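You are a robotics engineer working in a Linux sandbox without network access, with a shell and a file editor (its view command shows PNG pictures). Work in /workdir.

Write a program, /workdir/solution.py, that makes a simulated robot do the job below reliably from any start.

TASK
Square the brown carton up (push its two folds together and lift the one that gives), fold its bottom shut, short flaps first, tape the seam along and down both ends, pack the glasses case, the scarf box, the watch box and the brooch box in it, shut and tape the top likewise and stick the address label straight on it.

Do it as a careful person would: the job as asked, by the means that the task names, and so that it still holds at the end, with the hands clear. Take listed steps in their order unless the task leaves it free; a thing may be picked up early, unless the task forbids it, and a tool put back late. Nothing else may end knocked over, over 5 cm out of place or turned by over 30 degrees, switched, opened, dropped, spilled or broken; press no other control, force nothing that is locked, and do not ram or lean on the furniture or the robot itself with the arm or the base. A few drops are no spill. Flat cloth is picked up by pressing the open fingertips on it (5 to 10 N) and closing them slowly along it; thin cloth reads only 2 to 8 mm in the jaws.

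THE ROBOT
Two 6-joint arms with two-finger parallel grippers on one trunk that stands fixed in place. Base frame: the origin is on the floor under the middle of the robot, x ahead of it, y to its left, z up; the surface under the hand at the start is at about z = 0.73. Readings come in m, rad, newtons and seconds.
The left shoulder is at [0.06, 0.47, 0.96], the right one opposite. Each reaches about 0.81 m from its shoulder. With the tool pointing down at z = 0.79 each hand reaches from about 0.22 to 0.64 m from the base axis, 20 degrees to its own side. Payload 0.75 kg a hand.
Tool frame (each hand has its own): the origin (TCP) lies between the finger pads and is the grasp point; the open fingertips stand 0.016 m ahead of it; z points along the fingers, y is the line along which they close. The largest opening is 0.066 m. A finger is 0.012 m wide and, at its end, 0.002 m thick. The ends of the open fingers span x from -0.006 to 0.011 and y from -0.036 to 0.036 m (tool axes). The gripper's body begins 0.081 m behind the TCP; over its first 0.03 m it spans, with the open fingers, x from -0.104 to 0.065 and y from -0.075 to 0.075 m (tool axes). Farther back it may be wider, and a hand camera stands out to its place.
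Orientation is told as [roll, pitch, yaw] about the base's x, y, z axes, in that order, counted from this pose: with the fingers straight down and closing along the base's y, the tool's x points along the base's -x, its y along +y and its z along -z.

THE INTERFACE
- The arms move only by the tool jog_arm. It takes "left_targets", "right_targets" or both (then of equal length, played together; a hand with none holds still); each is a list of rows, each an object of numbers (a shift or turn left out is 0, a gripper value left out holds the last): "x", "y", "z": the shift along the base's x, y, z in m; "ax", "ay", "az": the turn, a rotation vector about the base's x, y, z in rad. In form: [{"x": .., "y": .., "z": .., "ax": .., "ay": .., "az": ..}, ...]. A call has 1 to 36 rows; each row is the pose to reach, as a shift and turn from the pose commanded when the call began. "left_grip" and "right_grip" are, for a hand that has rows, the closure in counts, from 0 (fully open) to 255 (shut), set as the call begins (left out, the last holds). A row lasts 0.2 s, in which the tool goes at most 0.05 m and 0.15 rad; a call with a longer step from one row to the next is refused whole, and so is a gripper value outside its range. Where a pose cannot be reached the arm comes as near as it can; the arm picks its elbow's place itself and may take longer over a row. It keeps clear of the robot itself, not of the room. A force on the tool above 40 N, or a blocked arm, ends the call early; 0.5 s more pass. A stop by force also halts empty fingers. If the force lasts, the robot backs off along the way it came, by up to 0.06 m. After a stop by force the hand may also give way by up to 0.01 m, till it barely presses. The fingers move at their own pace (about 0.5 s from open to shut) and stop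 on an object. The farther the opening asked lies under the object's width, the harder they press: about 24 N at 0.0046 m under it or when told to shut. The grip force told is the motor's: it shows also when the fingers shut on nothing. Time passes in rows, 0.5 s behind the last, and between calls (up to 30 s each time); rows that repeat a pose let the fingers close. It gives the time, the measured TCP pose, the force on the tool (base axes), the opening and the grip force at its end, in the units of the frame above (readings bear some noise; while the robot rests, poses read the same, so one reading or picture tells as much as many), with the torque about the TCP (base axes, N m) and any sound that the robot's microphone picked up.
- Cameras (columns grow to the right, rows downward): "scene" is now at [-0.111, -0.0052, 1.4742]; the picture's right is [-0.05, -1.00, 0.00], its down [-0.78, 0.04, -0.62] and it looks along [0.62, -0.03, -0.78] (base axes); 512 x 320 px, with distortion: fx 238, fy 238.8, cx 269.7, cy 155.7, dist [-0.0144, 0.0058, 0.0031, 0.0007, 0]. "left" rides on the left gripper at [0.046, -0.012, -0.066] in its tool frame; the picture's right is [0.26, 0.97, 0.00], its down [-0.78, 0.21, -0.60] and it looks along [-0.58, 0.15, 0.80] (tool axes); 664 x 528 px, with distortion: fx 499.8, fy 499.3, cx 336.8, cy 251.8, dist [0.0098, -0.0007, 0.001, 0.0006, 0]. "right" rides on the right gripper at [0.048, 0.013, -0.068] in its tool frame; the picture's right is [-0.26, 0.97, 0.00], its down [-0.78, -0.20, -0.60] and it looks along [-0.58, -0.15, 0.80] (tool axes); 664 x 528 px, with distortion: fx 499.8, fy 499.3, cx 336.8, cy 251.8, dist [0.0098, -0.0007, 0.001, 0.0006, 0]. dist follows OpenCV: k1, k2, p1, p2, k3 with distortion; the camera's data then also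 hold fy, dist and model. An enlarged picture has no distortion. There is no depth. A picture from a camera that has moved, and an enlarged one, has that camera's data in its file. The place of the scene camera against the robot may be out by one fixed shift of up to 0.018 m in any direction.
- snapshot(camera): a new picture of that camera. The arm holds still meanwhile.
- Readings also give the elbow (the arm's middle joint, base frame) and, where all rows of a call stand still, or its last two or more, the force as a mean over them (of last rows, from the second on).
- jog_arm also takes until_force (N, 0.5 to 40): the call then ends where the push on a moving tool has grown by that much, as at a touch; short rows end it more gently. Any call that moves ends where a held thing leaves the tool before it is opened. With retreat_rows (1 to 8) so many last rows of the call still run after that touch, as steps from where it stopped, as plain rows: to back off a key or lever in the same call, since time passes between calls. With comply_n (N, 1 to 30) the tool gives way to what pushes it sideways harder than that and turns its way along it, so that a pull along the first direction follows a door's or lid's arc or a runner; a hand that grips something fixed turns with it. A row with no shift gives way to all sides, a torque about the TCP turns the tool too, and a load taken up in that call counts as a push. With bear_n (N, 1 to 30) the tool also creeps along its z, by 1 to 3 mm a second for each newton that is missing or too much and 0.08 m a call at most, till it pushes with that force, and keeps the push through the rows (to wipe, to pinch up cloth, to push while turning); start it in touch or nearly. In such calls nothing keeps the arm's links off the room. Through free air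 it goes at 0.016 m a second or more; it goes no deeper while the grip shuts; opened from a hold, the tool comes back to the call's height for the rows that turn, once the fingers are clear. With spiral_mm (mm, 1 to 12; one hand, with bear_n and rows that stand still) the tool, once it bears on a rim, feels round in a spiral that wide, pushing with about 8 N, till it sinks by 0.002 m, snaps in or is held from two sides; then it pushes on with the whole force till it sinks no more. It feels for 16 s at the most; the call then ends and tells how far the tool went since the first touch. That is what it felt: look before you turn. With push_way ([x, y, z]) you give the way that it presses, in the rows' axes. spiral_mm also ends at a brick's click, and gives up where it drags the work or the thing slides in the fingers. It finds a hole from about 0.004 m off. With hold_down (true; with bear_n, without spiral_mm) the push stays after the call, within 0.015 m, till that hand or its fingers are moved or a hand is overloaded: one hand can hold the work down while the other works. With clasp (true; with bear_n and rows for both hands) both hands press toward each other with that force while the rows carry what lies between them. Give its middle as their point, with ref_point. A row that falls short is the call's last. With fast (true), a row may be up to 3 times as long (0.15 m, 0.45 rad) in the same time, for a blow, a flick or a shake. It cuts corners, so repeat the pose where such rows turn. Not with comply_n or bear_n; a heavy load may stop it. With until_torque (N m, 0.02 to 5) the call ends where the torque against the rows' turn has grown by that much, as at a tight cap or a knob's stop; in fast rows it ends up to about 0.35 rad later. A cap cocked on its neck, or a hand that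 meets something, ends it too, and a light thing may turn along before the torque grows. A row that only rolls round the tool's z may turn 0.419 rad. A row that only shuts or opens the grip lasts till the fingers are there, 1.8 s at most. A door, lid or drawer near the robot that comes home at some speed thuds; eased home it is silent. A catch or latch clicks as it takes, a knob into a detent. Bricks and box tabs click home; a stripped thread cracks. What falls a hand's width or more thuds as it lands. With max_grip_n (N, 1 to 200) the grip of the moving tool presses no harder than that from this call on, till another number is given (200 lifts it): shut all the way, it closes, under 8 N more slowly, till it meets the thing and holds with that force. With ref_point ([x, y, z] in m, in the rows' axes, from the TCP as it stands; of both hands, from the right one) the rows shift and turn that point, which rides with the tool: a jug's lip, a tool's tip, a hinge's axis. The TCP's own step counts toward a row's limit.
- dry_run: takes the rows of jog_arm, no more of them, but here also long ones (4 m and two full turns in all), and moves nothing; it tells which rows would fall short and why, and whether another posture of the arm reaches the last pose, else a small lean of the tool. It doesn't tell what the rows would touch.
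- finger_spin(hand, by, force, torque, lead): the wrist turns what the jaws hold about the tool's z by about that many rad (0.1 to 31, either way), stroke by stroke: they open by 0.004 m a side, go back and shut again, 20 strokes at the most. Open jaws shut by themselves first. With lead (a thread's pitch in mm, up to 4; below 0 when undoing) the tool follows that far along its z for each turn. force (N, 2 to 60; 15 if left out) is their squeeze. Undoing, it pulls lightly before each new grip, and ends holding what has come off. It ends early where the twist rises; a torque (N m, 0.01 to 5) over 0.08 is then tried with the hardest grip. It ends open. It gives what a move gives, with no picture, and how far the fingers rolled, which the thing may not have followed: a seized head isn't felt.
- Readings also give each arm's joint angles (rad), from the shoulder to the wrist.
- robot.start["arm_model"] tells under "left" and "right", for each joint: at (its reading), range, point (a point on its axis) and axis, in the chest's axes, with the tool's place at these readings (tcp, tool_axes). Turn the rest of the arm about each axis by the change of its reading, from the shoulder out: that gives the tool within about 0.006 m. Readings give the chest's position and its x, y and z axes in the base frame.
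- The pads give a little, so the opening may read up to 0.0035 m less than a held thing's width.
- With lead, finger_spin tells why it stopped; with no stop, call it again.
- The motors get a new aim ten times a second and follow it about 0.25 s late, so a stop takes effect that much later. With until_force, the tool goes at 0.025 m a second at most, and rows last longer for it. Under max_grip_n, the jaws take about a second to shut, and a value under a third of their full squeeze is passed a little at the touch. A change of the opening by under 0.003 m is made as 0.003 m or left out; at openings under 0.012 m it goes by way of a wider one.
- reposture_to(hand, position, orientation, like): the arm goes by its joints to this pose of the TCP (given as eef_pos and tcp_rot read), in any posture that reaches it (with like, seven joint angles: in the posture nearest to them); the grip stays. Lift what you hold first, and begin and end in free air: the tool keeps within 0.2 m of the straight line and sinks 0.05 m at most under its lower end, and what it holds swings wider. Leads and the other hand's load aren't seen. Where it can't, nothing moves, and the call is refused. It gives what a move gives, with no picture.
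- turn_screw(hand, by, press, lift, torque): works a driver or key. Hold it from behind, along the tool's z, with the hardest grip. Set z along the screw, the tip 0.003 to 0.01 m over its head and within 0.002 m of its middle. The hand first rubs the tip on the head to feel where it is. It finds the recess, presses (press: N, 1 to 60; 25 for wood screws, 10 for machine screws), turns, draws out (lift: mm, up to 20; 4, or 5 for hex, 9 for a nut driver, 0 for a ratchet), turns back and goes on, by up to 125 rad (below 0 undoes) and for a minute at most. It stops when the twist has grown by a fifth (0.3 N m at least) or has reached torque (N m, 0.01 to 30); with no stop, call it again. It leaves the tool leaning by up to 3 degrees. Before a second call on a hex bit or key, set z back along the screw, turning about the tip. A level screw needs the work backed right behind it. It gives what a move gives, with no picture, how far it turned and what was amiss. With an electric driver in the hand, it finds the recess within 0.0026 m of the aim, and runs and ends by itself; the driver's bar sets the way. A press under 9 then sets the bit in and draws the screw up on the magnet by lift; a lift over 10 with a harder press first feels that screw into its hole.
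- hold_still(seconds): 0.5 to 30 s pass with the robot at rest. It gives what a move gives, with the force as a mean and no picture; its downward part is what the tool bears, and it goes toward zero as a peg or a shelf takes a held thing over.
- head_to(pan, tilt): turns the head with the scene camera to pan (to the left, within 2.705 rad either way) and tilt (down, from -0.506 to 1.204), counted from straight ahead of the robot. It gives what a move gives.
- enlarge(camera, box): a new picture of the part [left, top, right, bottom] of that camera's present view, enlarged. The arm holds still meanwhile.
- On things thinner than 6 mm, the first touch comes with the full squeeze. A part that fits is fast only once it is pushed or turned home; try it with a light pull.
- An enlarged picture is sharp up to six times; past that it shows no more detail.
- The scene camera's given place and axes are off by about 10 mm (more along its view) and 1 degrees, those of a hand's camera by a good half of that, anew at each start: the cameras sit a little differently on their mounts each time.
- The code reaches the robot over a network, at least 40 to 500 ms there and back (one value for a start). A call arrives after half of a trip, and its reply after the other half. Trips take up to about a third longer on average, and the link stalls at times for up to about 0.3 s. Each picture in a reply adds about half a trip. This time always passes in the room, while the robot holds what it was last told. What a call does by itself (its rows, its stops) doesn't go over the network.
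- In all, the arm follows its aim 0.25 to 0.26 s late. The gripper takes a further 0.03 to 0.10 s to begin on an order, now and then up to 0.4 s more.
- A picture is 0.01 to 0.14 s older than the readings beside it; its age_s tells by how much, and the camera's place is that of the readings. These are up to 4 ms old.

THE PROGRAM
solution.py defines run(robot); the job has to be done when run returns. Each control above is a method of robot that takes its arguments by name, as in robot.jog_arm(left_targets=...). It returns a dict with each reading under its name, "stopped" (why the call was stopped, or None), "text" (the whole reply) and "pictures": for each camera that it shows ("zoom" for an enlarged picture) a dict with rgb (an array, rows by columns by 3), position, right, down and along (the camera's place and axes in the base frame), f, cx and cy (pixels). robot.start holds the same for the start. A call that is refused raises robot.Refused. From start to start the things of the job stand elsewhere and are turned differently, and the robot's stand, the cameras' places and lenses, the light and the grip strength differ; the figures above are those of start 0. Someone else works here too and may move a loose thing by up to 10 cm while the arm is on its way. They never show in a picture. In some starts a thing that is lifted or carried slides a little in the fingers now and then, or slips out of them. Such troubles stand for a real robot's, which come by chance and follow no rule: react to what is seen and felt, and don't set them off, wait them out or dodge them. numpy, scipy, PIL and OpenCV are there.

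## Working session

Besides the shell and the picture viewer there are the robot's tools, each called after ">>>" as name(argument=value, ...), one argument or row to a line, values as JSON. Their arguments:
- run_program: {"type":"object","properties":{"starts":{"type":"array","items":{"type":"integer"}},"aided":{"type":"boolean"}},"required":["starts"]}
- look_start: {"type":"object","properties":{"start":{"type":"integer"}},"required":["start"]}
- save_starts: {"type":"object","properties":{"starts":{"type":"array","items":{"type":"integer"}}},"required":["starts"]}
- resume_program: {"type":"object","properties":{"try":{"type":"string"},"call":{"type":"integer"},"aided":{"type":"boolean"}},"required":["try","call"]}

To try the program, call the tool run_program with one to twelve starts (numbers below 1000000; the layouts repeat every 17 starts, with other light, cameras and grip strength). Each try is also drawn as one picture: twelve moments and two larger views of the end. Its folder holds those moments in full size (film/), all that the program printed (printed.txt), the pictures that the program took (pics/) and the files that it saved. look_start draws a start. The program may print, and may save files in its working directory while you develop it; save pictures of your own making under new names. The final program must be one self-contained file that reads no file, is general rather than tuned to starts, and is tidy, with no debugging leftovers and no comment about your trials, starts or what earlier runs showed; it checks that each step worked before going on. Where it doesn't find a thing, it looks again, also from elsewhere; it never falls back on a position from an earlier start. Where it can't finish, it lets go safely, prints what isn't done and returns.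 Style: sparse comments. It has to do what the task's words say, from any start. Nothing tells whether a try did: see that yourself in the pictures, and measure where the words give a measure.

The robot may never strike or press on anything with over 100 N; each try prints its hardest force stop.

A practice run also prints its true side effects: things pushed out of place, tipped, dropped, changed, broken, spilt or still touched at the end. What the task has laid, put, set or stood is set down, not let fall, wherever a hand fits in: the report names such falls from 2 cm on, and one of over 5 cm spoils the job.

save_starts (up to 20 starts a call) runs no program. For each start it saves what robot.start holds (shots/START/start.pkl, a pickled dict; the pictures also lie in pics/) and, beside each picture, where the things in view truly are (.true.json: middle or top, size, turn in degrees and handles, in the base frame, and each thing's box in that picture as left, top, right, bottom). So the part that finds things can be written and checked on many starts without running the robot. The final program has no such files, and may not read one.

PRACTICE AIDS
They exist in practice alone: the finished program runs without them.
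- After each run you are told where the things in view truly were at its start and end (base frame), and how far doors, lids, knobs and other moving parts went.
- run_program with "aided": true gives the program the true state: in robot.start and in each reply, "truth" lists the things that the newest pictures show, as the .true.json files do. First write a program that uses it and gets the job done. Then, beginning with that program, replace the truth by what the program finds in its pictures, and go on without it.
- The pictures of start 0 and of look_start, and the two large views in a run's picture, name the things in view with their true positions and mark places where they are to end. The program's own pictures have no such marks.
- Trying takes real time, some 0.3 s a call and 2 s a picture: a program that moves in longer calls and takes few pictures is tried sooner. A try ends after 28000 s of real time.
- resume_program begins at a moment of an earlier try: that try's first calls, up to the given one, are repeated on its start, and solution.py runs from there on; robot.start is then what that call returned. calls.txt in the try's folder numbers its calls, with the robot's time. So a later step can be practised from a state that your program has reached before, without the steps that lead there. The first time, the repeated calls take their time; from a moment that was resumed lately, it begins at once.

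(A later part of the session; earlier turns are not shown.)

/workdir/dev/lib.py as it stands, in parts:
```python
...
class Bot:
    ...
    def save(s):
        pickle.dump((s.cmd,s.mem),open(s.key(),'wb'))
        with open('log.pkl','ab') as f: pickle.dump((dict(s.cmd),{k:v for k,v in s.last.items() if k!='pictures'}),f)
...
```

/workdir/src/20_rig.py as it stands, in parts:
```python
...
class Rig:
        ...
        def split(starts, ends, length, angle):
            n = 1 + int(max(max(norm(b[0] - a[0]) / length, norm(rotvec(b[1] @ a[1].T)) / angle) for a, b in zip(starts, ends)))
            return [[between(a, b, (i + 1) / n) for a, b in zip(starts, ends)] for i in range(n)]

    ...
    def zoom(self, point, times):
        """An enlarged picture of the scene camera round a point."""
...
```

```bash
cd /workdir; for k in 12 13 14 15 16 18 19 20 21 22 23 25; do echo "== $k"; grep -hE "^Trouble|again:|Packing on|Carrying on|stopped in|cells" runs/105_start$k/log.txt | cut -c1-150 | sed 's/the commanded pose.*//' | tr -s ' ' | head -${N:-22}; done 2>&1 | head -230
```

```text
== 12
 cells [0.65 0.61 0.6 ]
 cells [1. 1. 1. 1. 1. 1. 1. 1. 1. 1.]
 cells [0.88 0.84 0. ]
 cells [1. 1. 1. 1. 1. 1. 1. 1. 1. 1.]
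 cells [ 0.89 0.83 -0. ]
 cells [1. 1. 1. 1. 1. 1. 1. 1. 1. 1.]
 cells [0.89 0.8 0.01]
 cells [1. 1. 1. 1. 1. 1. 1. 1. 1. 1.]
 cells [ 0.91 0.83 -0.01]
 cells [-0.01 0.01 0.4 ]
 cells [1. 1. 1. 1. 1. 1. 1. 1. 1. 1.]
 cells [-0.01 -0.02 0.23]
 cells [0.67 0.48 0.37]
 cells [1. 1. 1. 1. 1. 1. 1. 1. 1. 1.]
 cells [-0.03 0.01 0.25]
 cells [1. 1. 1. 1. 1. 1. 1. 1. 1. 1.]
 cells [0.44 0.34 0.23]
== 13
 cells [-0.02 -0. 0.01]
 cells [1. 1. 1. 1. 1. 1. 1. 1. 1. 1.]
 cells [0.87 0.84 0.85]
 cells [0.59 0.59 0.54]
 cells [1. 1. 1. 1. 1. 1. 1. 1. 1. 1.]
 cells [0.87 0.84 0.83]
 cells [ 0. -0.01 0.41]
 cells [1. 1. 1. 1. 1. 1. 1. 1. 1. 1.]
 cells [0.7 0.63 0.62]
 cells [0.63 0.56 0.46]
 cells [1. 1. 1. 1. 1. 1. 1. 1. 1. 1.]
 cells [0.68 0.6 0.56]
== 14
 [166]>> heard: thud | stopped in row 7 (right hand): the held thing left the tool; 
Trouble: stopped in row 7 (right hand): the held thing left the tool; 
 cells [-1. -1. -1. -0.1 0. 0. -1. -1. -1. -1. ]
Trouble: the tape gun is not seen as it should be
 cells [-1. -1. -1. 0. -0.1 0. -1. -1. -1. -1. ]
Trouble: the tape gun is not seen as it should be
== 15
 cells [ 0.01 0.01 -0. ]
 cells [1. 1. 1. 1. 1. 1. 1. 1. 1. 1.]
 cells [0. 0.01 0.02]
 cells [0.56 0.55 0.58]
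 cells [1. 1. 1. 1. 1. 1. 1. 1. 1. 1.]
 cells [ 0.18 -0.01 -0.01]
 cells [1. 1. 1. 1. 1. 1. 1. 1. 1. 1.]
 cells [0.57 0.55 0.55]
 cells [1. 1. 1. 1. 1. 1. 1. 1. 1. 1.]
 cells [ 0.09 -0. 0.02]
 [495]>> stopped in row 8 (right hand): the held thing left the tool; 
Trouble: stopped in row 8 (right hand): the held thing left the tool; 
 cells [1. 1. 1. 1. 1. 1. 1. 1. 1. 1.]
 cells [0.63 0.53 0.56]
 cells [1. 1. 1. 1. 1. 1. 1. 1. 1. 1.]
 cells [ 0.49 -0.05 -0.04]
 cells [1. 1. 1. 1. 1. 1. 1. 1. 1. 1.]
 cells [ 0.83 -0.02 -0.02]
 cells [1. 1. 1. 1. 1. 1. 1. 1. 1. 1.]
 cells [0.92 0.6 0.02]
== 16
Trouble: out of reach
 cells [-1. -1. -1. 0. 0. 0. -1. -1. -1. -1.]
 cells [0.53 0.51 0.01]
 cells [1. 1. 1. 1. 1. 1. 1. 1. 1. 1.]
 cells [-0. 0.02 0.01]
 cells [0.52 0.49 0.5 ]
 cells [1. 1. 1. 1. 1. 1. 1. 1. 1. 1.]
 cells [ 0.01 -0.01 0.03]
 cells [1. 1. 1. 1. 1. 1. 1. 1. 1. 1.]
 cells [ 0. -0.02 -0.02]
 cells [1. 1. 1. 1. 1. 1. 1. 1. 1. 1.]
 cells [-0.03 0. 0. ]
Trouble: the tape does not cover the seam and both ends
 cells [1. 1. 1. 1. 1. 1. 1. 1. 1. 1.]
 cells [0.4 0.37 0.41]
 cells [1. 1. 1. 1. 1. 1. 1. 1. 1. 1.]
 cells [-0. 0. -0.02]
 cells [1. 1. 1. 1. 1. 1. 1. 1. 1. 1.]
 cells [-0. 0.03 -0.01]
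 cells [1. 1. 1. 1. 1. 1. 1. 1. 1. 1.]
 cells [ 0.88 0.81 -0. ]
 cells [1. 1. 1. 1. 1. 1. 1. 1. 1. 1.]
== 18
 cells [ 0.41 -0.01 -0.01]
 cells [1. 1. 1. 1. 1. 1. 1. 1. 1. 1.]
 cells [ 0.84 0.81 -0. ]
 cells [0.4 0.33 0.28]
 cells [1. 1. 1. 1. 1. 1. 1. 1. 1. 1.]
 cells [0.86 0.81 0. ]
 cells [1. 1. 1. 1. 1. 1. 1. 1. 1. 1.]
 cells [ 0.8 0.76 -0. ]
 cells [1. 1. 1. 1. 1. 1. 1. 1. 1. 1.]
 cells [0.26 0.27 0.13]
 cells [1. 1. 1. 1. 1. 1. 1. 1. 1. 1.]
 cells [ 0.72 0.7 -0. ]
 cells [1. 1. 1. 1. 1. 1. 1. 1. 1. 1.]
 give -5.0 give -4.1 give -2.9 [639]>> stopped in row 2 (right hand): the force on the tool passed its limit at 40 N (the readings are from af
Trouble: stopped in row 2 (right hand): the force on the tool passed its limit at 40 N (the readings are from after the stop); 
 [643]>> stopped in row 5 (right hand): the arm was blocked; 
== 19
 [165]>> heard: thud | stopped in row 5 (right hand): the held thing left the tool; 
Trouble: stopped in row 5 (right hand): the held thing left the tool; 
 cells [-1. -1. -1. 0. 0. 0. -1. -1. -1. -1.]
Trouble: the tape gun is not seen as it should be
 cells [-1. -1. -1. 0. 0. 0. -1. -1. -1. -1.]
Trouble: the tape gun is not seen as it should be
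== 20
 cells [0.5 0.52 0.56]
 cells [1. 1. 1. 1. 1. 1. 1. 1. 1. 1.]
 cells [0.91 0.01 0. ]
 cells [1. 1. 1. 1. 1. 1. 1. 1. 1. 1.]
 cells [0.92 0.9 0.92]
 cells [-0.03 -0.01 0.54]
 cells [1. 1. 1. 1. 1. 1. 1. 1. 1. 1.]
 cells [0.69 0.66 0.55]
 cells [0.7 0.62 0.54]
 cells [1. 1. 1. 1. 1. 1. 1. 1. 1. 1.]
 cells [0.69 0.62 0.52]
== 21
 cells [0.5 0.32 0.26]
 cells [1. 1. 1. 1. 1. 1. 1. 1. 1. 1.]
 cells [-0. 0.01 0.01]
 cells [1. 1. 1. 1. 1. 1. 1. 1. 1. 1.]
 cells [0.51 0.44 0.01]
 cells [1. 1. 1. 1. 1. 1. 1. 1. 1. 1.]
 cells [ 0.58 0.5 -0.02]
 cells [1. 1. 1. 1. 1. 1. 1. 1. 1. 1.]
 cells [ 0.66 0.55 -0. ]
 cells [0.39 0.25 0.23]
 cells [1. 1. 1. 1. 1. 1. 1. 1. 1. 1.]
 cells [-0. 0.01 0.14]
 cells [1. 1. 1. 1. 1. 1. 1. 1. 1. 1.]
 cells [0.36 0.25 0.16]
== 22
 cells [ 0.41 0.02 -0. ]
 cells [1. 1. 1. 1. 1. 1. 1. 1. 1. 1.]
 cells [1.01 0.98 0. ]
 cells [0.37 0. 0. ]
 cells [1. 1. 1. 1. 1. 1. 1. 1. 1. 1.]
 cells [ 1. 0.99 -0. ]
 cells [0.39 0.38 0.43]
 cells [1. 1. 1. 1. 1. 1. 1. 1. 1. 1.]
 cells [1.02 0.99 0. ]
 cells [1. 1. 1. 1. 1. 1. 1. 1. 1. 1.]
 cells [0.39 0.33 0.3 ]
 cells [1. 1. 1. 1. 1. 1. 1. 1. 1. 1.]
 cells [0.92 0.86 0. ]
 cells [1. 1. 1. 1. 1. 1. 1. 1. 1. 1.]
 cells [0.85 0.83 0.01]
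 cells [1. 1. 1. 1. 1. 1. 1. 1. 1. 1.]
 [739]>> stopped in row 2 (right hand): the force on the tool passed its limit at 44 N (the readings are from after the stop); 
Trouble: stopped in row 2 (right hand): the force on the tool passed its limit at 44 N (the readings are from after the stop); 
 [743]>> stopped in row 6 (right hand): the arm was blocked; 
 [746]>> heard: rip | stopped in row 5 (right hand): the held thing left the tool; 
== 23
 cells [0.56 0.54 0.54]
 cells [1. 1. 1. 1. 1. 1. 1. 1. 1. 1.]
 cells [ 1. 0.5 -0. ]
 cells [1. 1. 1. 1. 1. 1. 1. 1. 1. 1.]
 cells [ 0.96 0.93 -0. ]
 cells [1. 1. 1. 1. 1. 1. 1. 1. 1. 1.]
 cells [ 1. 0.94 -0.01]
 cells [1. 1. 1. 1. 1. 1. 1. 1. 1. 1.]
 cells [ 0.97 0.9 -0.01]
 [552]>> stopped in row 5 (right hand): the held thing left the tool; 
Packing on: stopped in row 5 (right hand): the held thing left the tool; 
 cells [-1. -1. -1. -0.2 -0.2 -0.2 -1. -1. -1. -1. ]
 cells [0. 0.01 0.46]
 cells [1. 1. 1. 1. 1. 1. 1. 1. 1. 1.]
 cells [0.97 0.91 0.88]
 cells [0.67 0.56 0.47]
 cells [1. 1. 1. 1. 1. 1. 1. 1. 1. 1.]
 cells [0.97 0.71 0.79]
== 25
Squaring again: the left hand cannot reach [ 0.5 -0.01 0.75]
Squaring again: the left hand cannot reach [ 0.5 -0.01 0.77]
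Squaring again: the left hand cannot reach [ 0.5 -0.01 0.75]
Squaring again: the left hand cannot reach [ 0.5 -0.01 0.77]
Squaring again: the left hand cannot reach [ 0.49 -0.02 0.74]
Squaring again: the left hand cannot reach [ 0.5 -0.01 0.77]
Squaring again: the left hand cannot reach [ 0.5 -0. 0.75]
Trouble: the carton does not open
Squaring again: the left hand cannot reach [ 0.5 -0. 0.75]
Squaring again: the left hand cannot reach [ 0.5 -0. 0.75]
Squaring again: the left hand cannot reach [ 0.5 -0. 0.75]
Trouble: the carton does not open
Squaring again: the left hand cannot reach [ 0.5 -0.01 0.74]
Squaring again: the left hand cannot reach [ 0.49 -0.03 0.77]
Trouble: the carton does not open
```

```bash
cd /workdir; for k in 12 13 15 16; do echo "== $k"; awk '/MARK gun/{n++} n==1' runs/105_start$k/log.txt | tr -s ' ' | cut -c1-215 | head -32; done
```

```text
== 12
MARK gun call 173 t=365.2
 hold [-10.4 -4.5] 1.6 match 0.91 0.55 before n [151 1 -61] rock -4.2 TRUE [155 -6 -59] tw -3.7 droop -1.9 roll 0 tilt 90 box [ 409 -174]
 give -1.9 hold [-0. 2.2] 0.0 match 0.87 0.70 n [136 11 -60] rock 3.5 TRUE [139 1 -60] tw 3.2 droop -1.4 roll 0 tilt 92 box [ 409 -174]
 righted n [135 -0 -65] rock 3.5 TRUE [138 -11 -64] tw 3.3 droop -1.8 roll 0 tilt 89 box [ 409 -174]
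 [190]>> heard: rip, rip
 up n [135 2 -8] rock 3.5 TRUE [137 -10 -7] tw 2.9 droop -2.0 roll 0 tilt 89 box [ 409 -174]
 [194]>> heard: rip
 give -2.1 give 0.0 hold [-0. -1.8] 0.1 match 0.81 0.54 n [103 -6 16] rock 0.8 TRUE [106 -13 16] tw 1.2 droop -0.7 roll 0 tilt 89 box [ 409 -174]
 righted n [106 1 18] rock 0.8 TRUE [111 -6 15] tw 1.6 droop -1.0 roll 0 tilt 90 box [ 409 -174]
 [203]>> heard: rip
 give 0.1 hold [-0. -0.3] 0.1 match 0.85 0.47 n [80 -7 16] rock 0.8 TRUE [ 85 -14 16] tw 1.3 droop -1.3 roll 0 tilt 90 box [ 409 -174]
 [212]>> heard: rip
 righted n [73 -0 16] rock 0.8 TRUE [76 -8 16] tw 0.9 droop -1.3 roll 0 tilt 90 box [ 409 -174]
 [214]>> heard: rip
 give 1.2 hold [-0. 0.5] 0.1 match 0.87 0.30 n [36 -5 16] rock 0.8 TRUE [ 37 -12 15] tw 0.7 droop -1.3 roll 0 tilt 90 box [ 409 -174]
 righted n [33 -2 15] rock 0.8 TRUE [34 -9 15] tw 0.7 droop -1.1 roll 0 tilt 90 box [ 409 -174]
 [229]>> heard: rip
 give -0.6 hold [-0. -0.3] 0.2 match 0.90 0.32 n [-13 -9 16] rock 0.8 TRUE [-11 -14 15] tw 0.7 droop -1.0 roll 0 tilt 90 box [ 409 -174]
 [238]>> heard: rip
 righted n [-20 -2 17] rock 0.8 TRUE [-17 -4 15] tw 1.2 droop -0.3 roll 0 tilt 90 box [ 409 -174]
 [240]>> heard: rip
 give 0.3 hold [-0. -0.3] 0.1 match 0.91 0.27 n [-70 -8 16] rock 0.8 TRUE [-67 -11 15] tw 0.7 droop -0.7 roll 0 tilt 90 box [ 409 -174]
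 righted n [-73 -2 16] rock 0.8 TRUE [-70 -4 15] tw 0.7 droop -0.5 roll 0 tilt 90 box [ 409 -174]
 [249]>> heard: rip
 hold [-0. 0.5] 0.1 match 0.98 0.16 n [-149 2 14] rock 0.8 TRUE [-147 -1 14] tw 0.7 droop -0.9 roll 0 tilt 91 box [ 409 -174]
MARK off call 256 t=495.3
 give -3.4 give -0.5 wall n [-136 0 -6] rock -4.2 TRUE [-138 -0 -9] tw -4.7 droop 0.3 roll 6 tilt 93 box [ 409 -174]
 [262]>> heard: snap, rip, snap
 give -1.2 wall n [-136 3 -27] rock -4.2 TRUE [-138 -0 -30] tw -4.9 droop -0.4 roll 7 tilt 94 box [ 410 -173]
 give 0.6 wall n [-136 1 -56] rock -4.2 TRUE [-139 -3 -59] tw -5.1 droop -0.4 roll 8 tilt 94 box [ 409 -173]
 cells [0.65 0.61 0.6 ]
 cells [1. 1. 1. 1. 1. 1. 1. 1. 1. 1.]
== 13
MARK gun call 176 t=299.0
 hold [-5.7 0.8] -3.3 match 0.90 0.69 before n [149 1 -59] rock -4.2 TRUE [174 5 -56] tw 1.1 droop 1.3 roll 0 tilt 91 box [ 417 -175]
 give -5.0 give -3.0 give -0.6 hold [-0. 0.4] -0.1 match 0.90 0.69 n [138 6 -60] rock 3.5 TRUE [138 7 -56] tw 3.9 droop 0.5 roll 0 tilt 91 box [ 414 -176]
 righted n [130 1 -60] rock 3.5 TRUE [137 8 -55] tw 4.1 droop 0.4 roll 0 tilt 90 box [ 407 -179]
 [195]>> heard: rip
 up n [127 5 2] rock 3.5 TRUE [134 13 6] tw 4.3 droop 0.5 roll 0 tilt 90 box [ 407 -179]
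 give -5.0 give 0.3 hold [-0. -1.4] -0.1 match 0.84 0.56 n [111 6 16] rock 0.8 TRUE [114 10 16] tw 2.9 droop 1.3 roll 0 tilt 88 box [ 407 -179]
 righted n [103 -0 16] rock 0.8 TRUE [108 2 15] tw 3.2 droop 0.9 roll 0 tilt 89 box [ 407 -179]
 [208]>> heard: rip
 give 0.4 hold [-0. 1.] -0.0 match 0.87 0.55 n [78 -2 16] rock 0.8 TRUE [82 -1 15] tw 3.3 droop 0.9 roll 0 tilt 89 box [ 407 -179]
 [213]>> heard: rip
 give -0.6 hold [-0. -0.] -0.0 match 0.88 0.37 n [33 -7 16] rock 0.8 TRUE [35 -5 15] tw 3.1 droop 1.0 roll 0 tilt 89 box [ 407 -179]
 righted n [31 -0 16] rock 0.8 TRUE [33 2 15] tw 3.1 droop 0.9 roll 0 tilt 89 box [ 407 -179]
 [229]>> heard: rip
 give 1.0 hold [-0. -0.2] 0.1 match 0.94 0.36 n [-14 -14 16] rock 0.8 TRUE [-11 -11 15] tw 2.8 droop 1.0 roll 0 tilt 89 box [ 409 -172]
 [236]>> heard: rip
 righted n [-22 1 17] rock 0.8 TRUE [-17 1 15] tw 3.3 droop 1.4 roll 0 tilt 90 box [ 411 -168]
 [238]>> heard: rip
 give -0.1 hold [-0. -0.2] 0.1 match 0.86 0.32 n [-74 -8 16] rock 0.8 TRUE [-68 -2 15] tw 3.2 droop 1.5 roll 0 tilt 89 box [ 411 -168]
 righted n [-74 -2 17] rock 0.8 TRUE [-69 3 15] tw 2.9 droop 1.4 roll 0 tilt 89 box [ 411 -168]
 [249]>> heard: rip
 hold [-0. -0.2] 0.1 match 0.73 0.31 n [-153 1 14] rock 0.8 TRUE [-143 4 12] tw 3.2 droop 1.6 roll 0 tilt 90 box [ 411 -168]
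MARK off call 257 t=397.9
 give -5.0 give -1.1 wall n [-136 -1 -7] rock -4.2 TRUE [-136 -5 -14] tw -4.9 droop -1.2 roll 2 tilt 89 box [ 411 -168]
 [263]>> heard: rip
 give -1.1 wall n [-136 -1 -31] rock -4.2 TRUE [-136 -7 -38] tw -4.8 droop -1.9 roll 2 tilt 89 box [ 411 -168]
 give -0.4 wall n [-136 -0 -58] rock -4.2 TRUE [-136 -5 -65] tw -5.0 droop -1.5 roll 2 tilt 89 box [ 411 -168]
 [267]>> heard: snap
 cells [-0.02 -0. 0.01]
 cells [1. 1. 1. 1. 1. 1. 1. 1. 1. 1.]
 cells [0.87 0.84 0.85]
== 15
MARK gun call 149 t=257.3
 hold [-9. -6.5] -1.5 match 0.83 0.61 before n [150 3 -60] rock -4.2 TRUE [150 3 -56] tw -3.1 droop -1.2 roll 0 tilt 91 box [ 430 -172]
 give -0.4 hold [0. 3.2] 0.1 match 0.95 0.66 n [132 17 -58] rock 3.5 TRUE [138 19 -56] tw 4.8 droop 1.2 roll 0 tilt 96 box [ 429 -172]
 righted n [133 1 -63] rock 3.5 TRUE [138 3 -61] tw 4.7 droop 1.1 roll 0 tilt 91 box [ 429 -172]
 up n [132 1 -5] rock 3.5 TRUE [139 2 -3] tw 5.0 droop 1.1 roll 0 tilt 91 box [ 429 -172]
 [171]>> heard: rip
 give -3.5 give -0.2 hold [-0. -0.1] 0.1 match 0.85 0.59 n [103 1 16] rock 0.8 TRUE [104 0 15] tw 1.5 droop 0.4 roll 0 tilt 90 box [ 429 -172]
 [176]>> heard: rip
 give -0.1 hold [-0. 0.2] 0.1 match 0.85 0.54 n [81 -6 16] rock 0.8 TRUE [79 -8 15] tw 1.0 droop 0.3 roll 0 tilt 90 box [ 429 -172]
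 [182]>> heard: rip
 righted n [74 -2 16] rock 0.8 TRUE [74 -4 15] tw 1.8 droop 0.1 roll 0 tilt 90 box [ 429 -172]
 [184]>> heard: rip
 give 0.0 hold [-0. 0.6] 0.1 match 0.88 0.37 n [35 -5 16] rock 0.8 TRUE [35 -9 15] tw 1.6 droop -0.7 roll 0 tilt 90 box [ 429 -172]
 righted n [28 -2 16] rock 0.8 TRUE [27 -5 15] tw 1.1 droop -0.3 roll 0 tilt 90 box [ 429 -172]
 [200]>> heard: rip
 give 0.6 hold [-0. -0.6] 0.2 match 0.93 0.36 n [-15 -8 16] rock 0.8 TRUE [-13 -8 15] tw 1.9 droop 0.9 roll 0 tilt 90 box [ 429 -172]
 righted n [-21 -1 16] rock 0.8 TRUE [-21 -3 15] tw 1.5 droop 0.2 roll 0 tilt 91 box [ 429 -172]
 [208]>> heard: rip, rip
 give 0.4 hold [-0. -0.2] 0.1 match 0.92 0.31 n [-63 -6 16] rock 0.8 TRUE [-68 -8 15] tw 1.4 droop 0.4 roll 0 tilt 90 box [ 429 -172]
 righted n [-76 -3 16] rock 0.8 TRUE [-80 -5 15] tw 1.6 droop 0.0 roll 0 tilt 90 box [ 428 -173]
 [216]>> heard: rip
 hold [-0. 0.6] 0.1 match 0.81 0.27 n [-140 1 13] rock 0.8 TRUE [-158 -3 12] tw 1.0 droop -0.2 roll 0 tilt 91 box [ 429 -172]
MARK off call 222 t=349.1
 give -5.0 give -5.0 give -5.0 give -5.0 give -1.7 wall n [-136 2 -4] rock -4.2 TRUE [-137 3 -4] tw -3.5 droop 1.5 roll 5 tilt 93 box [ 429 -172]
 give -0.5 wall n [-136 2 -30] rock -4.2 TRUE [-138 1 -30] tw -3.8 droop 1.2 roll 6 tilt 94 box [ 429 -172]
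 give -1.0 wall n [-136 2 -57] rock -4.2 TRUE [-137 0 -58] tw -3.7 droop 0.8 roll 5 tilt 93 box [ 429 -172]
 [235]>> heard: snap
 cells [ 0.01 0.01 -0. ]
 cells [1. 1. 1. 1. 1. 1. 1. 1. 1. 1.]
 cells [0. 0.01 0.02]
== 16
MARK gun call 193 t=389.7
 hold [-6.2 -5. ] -7.0 match 0.85 0.68 before n [151 1 -60] rock -4.2 TRUE [158 6 -57] tw -1.9 droop 0.3 roll 0 tilt 91 box [ 429 -167]
 give -5.0 give -1.8 hold [0. 5.] 0.1 match 0.97 0.61 n [134 18 -64] rock 3.5 TRUE [138 22 -62] tw 6.9 droop 1.4 roll 0 tilt 97 box [ 429 -167]
 righted n [133 -0 -64] rock 3.5 TRUE [138 5 -64] tw 6.9 droop 2.1 roll 0 tilt 92 box [ 429 -167]
 [211]>> heard: rip
 up n [133 1 -8] rock 3.5 TRUE [139 6 -7] tw 7.1 droop 2.0 roll 0 tilt 92 box [ 429 -167]
 [217]>> heard: rip
 give -1.2 hold [0. 0.7] 0.1 match 0.84 0.65 n [108 6 16] rock 0.8 TRUE [107 4 16] tw 3.0 droop -0.3 roll 0 tilt 91 box [ 429 -167]
 righted n [106 -1 16] rock 0.8 TRUE [104 -0 16] tw 2.8 droop 0.2 roll 0 tilt 91 box [ 429 -167]
 [225]>> heard: rip
 give 0.3 hold [-0. 0.4] 0.0 match 0.86 0.60 n [80 -5 16] rock 0.8 TRUE [79 -6 15] tw 2.8 droop -0.2 roll 0 tilt 90 box [ 429 -167]
 righted n [73 -2 16] rock 0.8 TRUE [70 -3 15] tw 2.1 droop -0.2 roll 0 tilt 90 box [ 429 -167]
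 [233]>> heard: rip
 give 0.8 hold [-0. 0.1] 0.0 match 0.88 0.43 n [38 -5 16] rock 0.8 TRUE [ 35 -10 15] tw 2.3 droop -0.9 roll 0 tilt 90 box [ 429 -167]
 righted n [29 -1 15] rock 0.8 TRUE [24 -3 15] tw 2.4 droop -0.0 roll 0 tilt 90 box [ 429 -167]
 [245]>> heard: rip
 give 0.8 hold [-0. -0.6] 0.1 match 0.91 0.43 n [-15 -7 16] rock 0.8 TRUE [-16 -11 15] tw 2.7 droop -0.5 roll 0 tilt 90 box [ 429 -168]
 [253]>> heard: rip
 righted n [-21 0 15] rock 0.8 TRUE [-25 -1 15] tw 1.9 droop 0.3 roll 0 tilt 91 box [ 429 -168]
 [255]>> heard: rip
 give 0.5 hold [0. 0.2] -0.1 match 0.86 0.37 n [-72 -4 16] rock 0.8 TRUE [-77 -8 15] tw 1.9 droop -0.3 roll 0 tilt 90 box [ 429 -168]
 righted n [-74 0 16] rock 0.8 TRUE [-78 -3 15] tw 1.8 droop -0.0 roll 0 tilt 90 box [ 429 -168]
 [266]>> heard: rip
 hold [-0. -0.3] -0.1 match 0.77 0.40 n [-152 -1 14] rock 0.8 TRUE [-155 -6 12] tw 1.6 droop -0.3 roll 0 tilt 91 box [ 429 -168]
MARK off call 271 t=515.2
 give -5.0 give -5.0 give -2.1 give -1.7 wall n [-136 -0 -5] rock -4.2 TRUE [-137 -3 -13] tw -4.9 droop 1.0 roll 6 tilt 93 box [ 429 -168]
 give -0.3 wall n [-136 0 -31] rock -4.2 TRUE [-137 -3 -39] tw -5.1 droop 0.6 roll 6 tilt 93 box [ 429 -168]
 [281]>> heard: snap
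 give 0.6 wall n [-136 0 -57] rock -4.2 TRUE [-137 -7 -65] tw -5.0 droop -0.3 roll 8 tilt 94 box [ 429 -168]
 cells [0.53 0.51 0.01]
 cells [1. 1. 1. 1. 1. 1. 1. 1. 1. 1.]
 cells [-0. 0.02 0.01]
```

```bash
cd /workdir; python - <<'E'
from PIL import Image
import glob
ims=[]
for k in (14,19,16,22,18,15):
    fs=sorted(glob.glob(f'runs/105_start{k}/pics/*zoom.png'),key=lambda f:int(f.split('/')[-1].split('_')[0]))
    ims.append(Image.open(fs[-2]).convert('RGB').resize((560,350)))
W=Image.new('RGB',(1680,700))
for i,m in enumerate(ims): W.paste(m,(i%3*560,i//3*350))
W.save('v/a.png')
E
ls runs/105_start14 runs/105_start14/film
```

```text
runs/105_start14:
calls.txt
film
film.png
log.txt
pics
printed.txt
solution.py

runs/105_start14/film:
00_0s.png
01_21s.png
02_45s.png
03_79s.png
04_101s.png
05_128s.png
06_162s.png
07_205s.png
08_241s.png
09_308s.png
10_366s.png
11_431s.png
```

View /workdir/v/a.png

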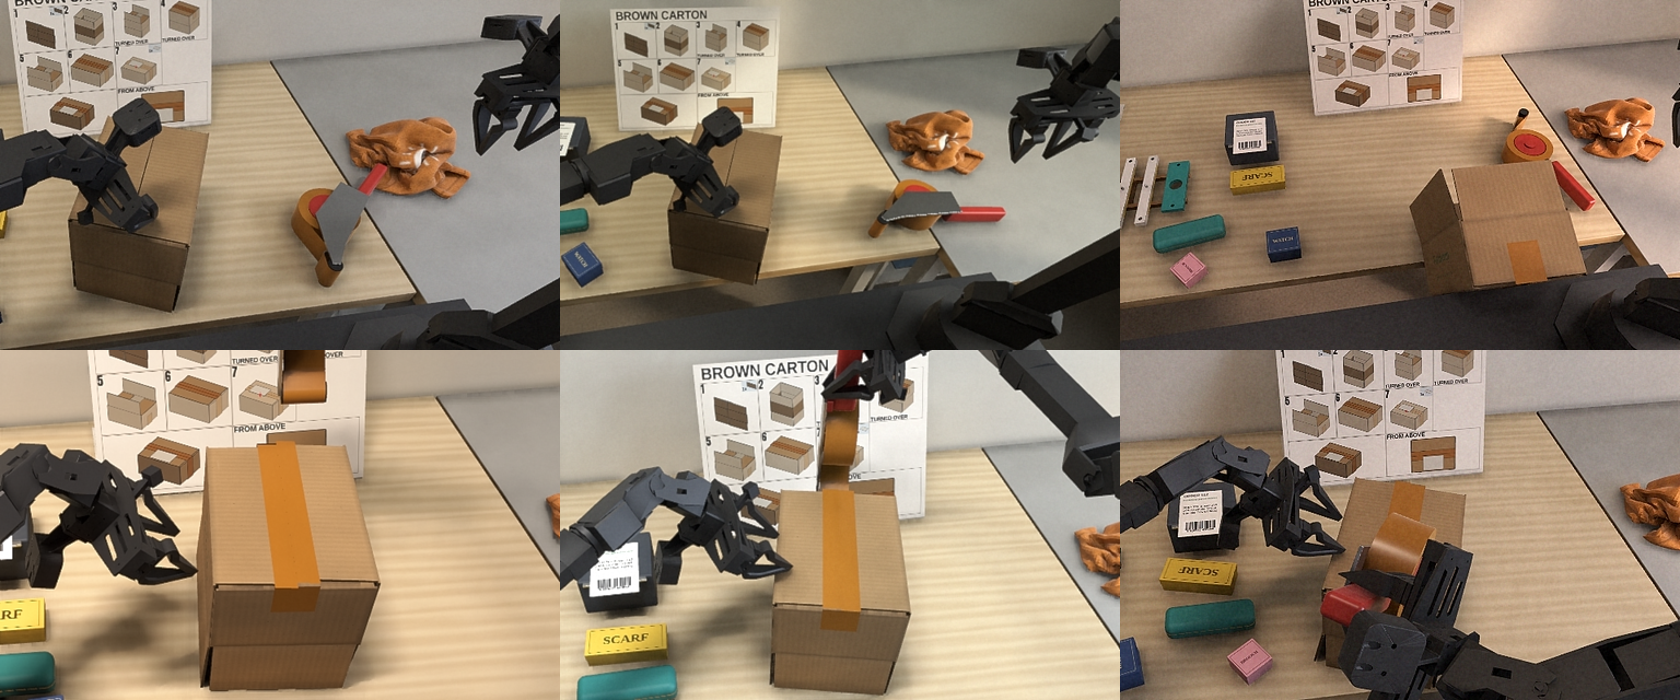

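```bash
cd /workdir; cat > dev/tab.py <<'E'
import re,sys,glob
for d in sorted(glob.glob(f'/workdir/runs/{sys.argv[1]}_*'),key=lambda d:int(d.split('start')[1])):
    T=open(d+'/log.txt').read(); k=d.split('start')[1]
    for i,p in enumerate(T.split('MARK gun')[1:]):
        top='MARK 6' in T[:T.index(p)]
        p=re.split(r'MARK \d',p)[0]
        g=lambda tag:[(list(map(int,m[0].split())),list(map(int,m[1].split())),m[2],m[3]) for m in re.findall(tag+r' n \[([^\]]*)\] rock \S+ TRUE \[([^\]]*)\] tw (\S+) .*?box \[([^\]]*)\]',re.sub(r'\.(?=[ \]])','',p))]
        c=[m for m in re.findall(r'cells \[([^\]]*)\]',p) if len(m.split())==3]; c=[''.join('#' if float(x)>.12 else '.' for x in m.split()) for m in c]
        s=''
        if g('before'): 
            a=p.split(' up n')[0]; u=g('up')
            s+=f"far {c[0] if len(c)==2 else '?'} n{u[0][0][0]} T{u[0][1]} rips {a.count('rip')} " if u else 'far x '
        w=g('wall')
        if w: s+=f"| near {c[-1] if c else '?'} z {[x[1][2] for x in w]} y {[x[1][1] for x in w]} tw {w[-1][2]} gives {re.findall(r'give (\S+) +(?:wall|\[)',p.split('MARK off')[1])} box {w[0][3]} > {w[-1][3]}"
        print(k,'T' if top else 'B',re.sub(' +',' ',s).replace("'",'').replace(',',''))
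E
python dev/tab.py 105
```

```text
12 B far ### n135 T[137 -10 -7] rips 2 | near ##. z [-9 -30 -59] y [0 0 -3] tw -5.1 gives [-0.5 -1.2 0.6] box 409 -174 > 409 -173
12 B | near ##. z [-13 -26 -51] y [-35 -49 -72] tw -8.9 gives [-0.7 0.9 -0.3] box 409 -173 > 406 -180
12 B | near ##. z [-7 -27 -52] y [-30 -40 -49] tw -7.3 gives [-0.9 -0.1 0.0] box 407 -178 > 407 -178
12 B | near ##. z [-6 -27 -51] y [-45 -49 -62] tw -7.7 gives [-1.2 -0.6 -0.6] box 407 -178 > 407 -180
12 T far ..# n133 T[138 4 -5] rips 2 | near ..# z [-5 -28 -56] y [5 6 4] tw -4.3 gives [-0.5 -0.2 0.2] box 397 -172 > 397 -172
12 T far ### n135 T[137 1 -4] rips 3 | near ..# z [-5 -29 -57] y [11 13 13] tw -4.6 gives [-1.1 0.6 -0.6] box 397 -172 > 397 -172
12 T | near ### z [-6 -30 -56] y [5 4 5] tw -4.2 gives [0.2 -0.9 -0.0] box 397 -172 > 397 -172
13 B far ... n127 T[134 13 6] rips 1 | near ### z [-14 -38 -65] y [-5 -7 -5] tw -5.0 gives [-1.1 -1.1 -0.4] box 411 -168 > 411 -168
13 B far ### n136 T[139 0 1] rips 2 
13 T far ..# n135 T[139 8 2] rips 1 | near ### z [-4 -29 -56] y [-6 -4 -4] tw -4.6 gives [-0.2 -0.4 -0.3] box 420 -167 > 420 -167
13 T far ### n131 T[133 3 8] rips 4 
14 B 
15 B far ... n132 T[139 2 -3] rips 0 | near ... z [-4 -30 -58] y [3 1 0] tw -3.7 gives [-1.7 -0.5 -1.0] box 429 -172 > 429 -172
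15 B far ### n134 T[138 7 -5] rips 2 | near #.. z [3 -29 -55] y [-4 -39 -43] tw -5.3 gives [-5.0 -1.8 -0.6 0.4] box 430 -171 > 430 -171
15 B 
15 B far ### n135 T[138 10 -3] rips 2 | near ... z [-5 -28 -57] y [-1 -2 -12] tw -4.6 gives [-1.5 -0.1 -0.2] box 429 -172 > 429 -172
15 B 
15 B far ### n132 T[133 -1 7] rips 2 | near #.. z [9 9 -46] y [4 5 -40] tw -3.2 gives [-0.0 0.4 -0.5] box 430 -171 > 434 -176
15 B | near #.. z [-12 -24 -52] y [-43 -48 -62] tw -10.6 gives [-1.1 1.0 -1.3] box 434 -176 > 433 -192
15 B | near ##. z [-3 -29 -52] y [-3 -8 -20] tw -4.4 gives [-1.9 -2.9 -0.3 -0.1] box 433 -191 > 433 -191
15 B | near ? z [9] y [-20] tw -4.7 gives [-1.5] box 433 -191 > 433 -191
16 B far ##. n133 T[139 6 -7] rips 1 | near ... z [-13 -39 -65] y [-3 -3 -7] tw -5.0 gives [-1.7 -0.3 0.6] box 429 -168 > 429 -168
16 B far ### n132 T[138 10 -9] rips 2 | near ... z [-14 -29 -59] y [-39 -36 -47] tw -5.4 gives [-1.9 -0.3 0.0] box 428 -168 > 429 -168
16 B | near ... z [-8 -27 -47] y [-40 -40 -46] tw -4.6 gives [-2.0 0.3 -0.0] box 428 -168 > 435 -173
16 B | near ... z [-14 -26 -51] y [-41 -41 -47] tw -5.3 gives [-1.1 0.9 -1.2] box 435 -172 > 444 -179
16 B far ### n133 T[136 2 5] rips 0 | near ... z [-21 -46 -69] y [11 10 10] tw -6.0 gives [0.0 -1.0 -0.2] box 445 -176 > 445 -176
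16 B | near ... z [10 11 12] y [-1 -1 -5] tw 4.1 gives [-1.7 0.4 -0.4] box 445 -176 > 445 -206
16 B | near ##. z [4 -28 -51] y [13 -24 -31] tw -3.9 gives [-5.0 -5.0 -0.9 -5.0 -1.1 -0.7] box 445 -205 > 445 -205
16 B | near ##. z [-11 -26 -47] y [-38 -37 -45] tw -3.7 gives [-1.8 0.5 -0.8] box 445 -205 > 454 -208
18 B far #.. n133 T[137 3 -7] rips 1 | near ##. z [-8 -28 -55] y [-26 -28 -38] tw -4.3 gives [-1.0 -0.6 -0.2] box 412 -178 > 412 -178
18 B far ### n133 T[138 5 -10] rips 2 | near ##. z [-9 -33 -62] y [5 -19 -28] tw -5.0 gives [-1.7 -0.0 -0.2] box 412 -177 > 412 -178
18 B | near ##. z [11 12 -30] y [4 -11 -58] tw -4.8 gives [-0.6 0.1 -1.3] box 412 -177 > 420 -203
18 B | near ? z [10] y [-2] tw -2.9 gives [-1.9] box 421 -202 > 421 -202
18 B far ### n137 T[138 21 -4] rips 2 | near ##. z [-12 -35 -63] y [15 8 9] tw -3.7 gives [-1.8 -1.3 -0.3] box 481 -218 > 481 -218
18 B 
18 B far x 
19 B 
20 B far ### n134 T[138 5 -3] rips 2 | near #.. z [1 -28 -54] y [9 7 6] tw -2.8 gives [-1.4 0.9 0.1] box 426 -183 > 426 -182
20 B | near ### z [-3 -27 -55] y [5 5 5] tw -3.6 gives [0.4 -0.1 0.4] box 427 -180 > 427 -180
20 T far ..# n133 T[138 -3 -1] rips 2 | near ### z [-6 -30 -56] y [-3 0 -2] tw -3.2 gives [0.7 -0.6 -0.0] box 424 -170 > 424 -170
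20 T far ### n138 T[140 -3 -4] rips 3 
21 B far ### n135 T[138 0 -1] rips 2 | near ... z [-7 -32 -59] y [-1 -1 -1] tw -4.8 gives [-0.6 -0.5 0.1] box 412 -174 > 412 -174
21 B | near ##. z [-7 -27 -56] y [-8 -9 -20] tw -7.6 gives [-1.3 -1.9 -1.9] box 413 -174 > 412 -174
21 B | near ##. z [11 10 -39] y [3 1 -67] tw -5.7 gives [-0.6 0.9 -1.4] box 412 -174 > 418 -177
21 B | near ##. z [-10 -27 -52] y [-10 -43 -50] tw -5.1 gives [-5.0 -1.3 -0.5 0.1] box 418 -177 > 422 -183
21 T far ### n135 T[138 -4 -2] rips 2 | near ..# z [-6 -32 -59] y [2 3 3] tw -4.2 gives [-0.4 -0.2 0.1] box 405 -160 > 405 -160
21 T | near ### z [-5 -30 -57] y [0 1 0] tw -4.2 gives [-2.4 -0.0 -0.4 -0.3] box 405 -160 > 405 -160
22 B far #.. n133 T[138 0 -7] rips 1 | near ##. z [-4 -29 -55] y [2 -7 -18] tw -4.8 gives [-2.0 0.4 0.0] box 420 -176 > 420 -176
22 B far #.. n131 T[139 12 -15] rips 0 | near ##. z [-12 -29 -61] y [-39 -37 -50] tw -6.7 gives [-1.2 0.2 -0.5] box 421 -175 > 421 -175
22 B far ### n132 T[137 6 -5] rips 2 | near ##. z [-8 -28 -55] y [-28 -27 -37] tw -6.2 gives [-5.0 -1.7 -0.1 1.1] box 421 -175 > 421 -175
22 B | near ? z [-2 -1] y [-46 -44] tw -4.8 gives [-5.0 -1.3 -1.5 -5.0] box 421 -176 > 426 -179
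22 B far ### n134 T[137 18 -7] rips 0 | near ##. z [-8 -33 -59] y [7 5 2] tw -4.2 gives [-1.2 -0.9 0.3] box 448 -226 > 448 -226
22 B | near ##. z [-12 -23 -26] y [-31 -32 -30] tw -3.8 gives [-0.7 -0.2 -0.4] box 448 -226 > 460 -238
22 B | near ? z [-6 -25] y [-16 -15] tw -7.8 gives [-1.4 -3.4 -0.0] box 460 -239 > 461 -239
22 B 
23 B far ### n131 T[138 0 -1] rips 2 | near ##. z [-4 -29 -55] y [0 -10 -25] tw -5.0 gives [-0.8 0.0 -0.5] box 404 -175 > 404 -175
23 B | near ##. z [-6 -27 -54] y [-38 -39 -51] tw -8.0 gives [-1.0 -1.8 -0.5] box 405 -175 > 402 -181
23 B | near ##. z [-5 -28 -51] y [-1 -31 -37] tw -6.3 gives [-1.4 -1.2 1.4] box 403 -180 > 403 -180
23 B | near ##. z [-10 -23 -48] y [-45 -48 -54] tw -7.0 gives [-0.8 -0.3 -1.3] box 403 -180 > 418 -187
23 T 
23 T far ..# n130 T[138 -2 0] rips 1 | near ### z [-16 -31 -62] y [-33 -32 -38] tw -6.2 gives [0.6 0.0 -0.5] box 413 -169 > 413 -169
23 T far ### n132 T[137 2 -5] rips 4 
```

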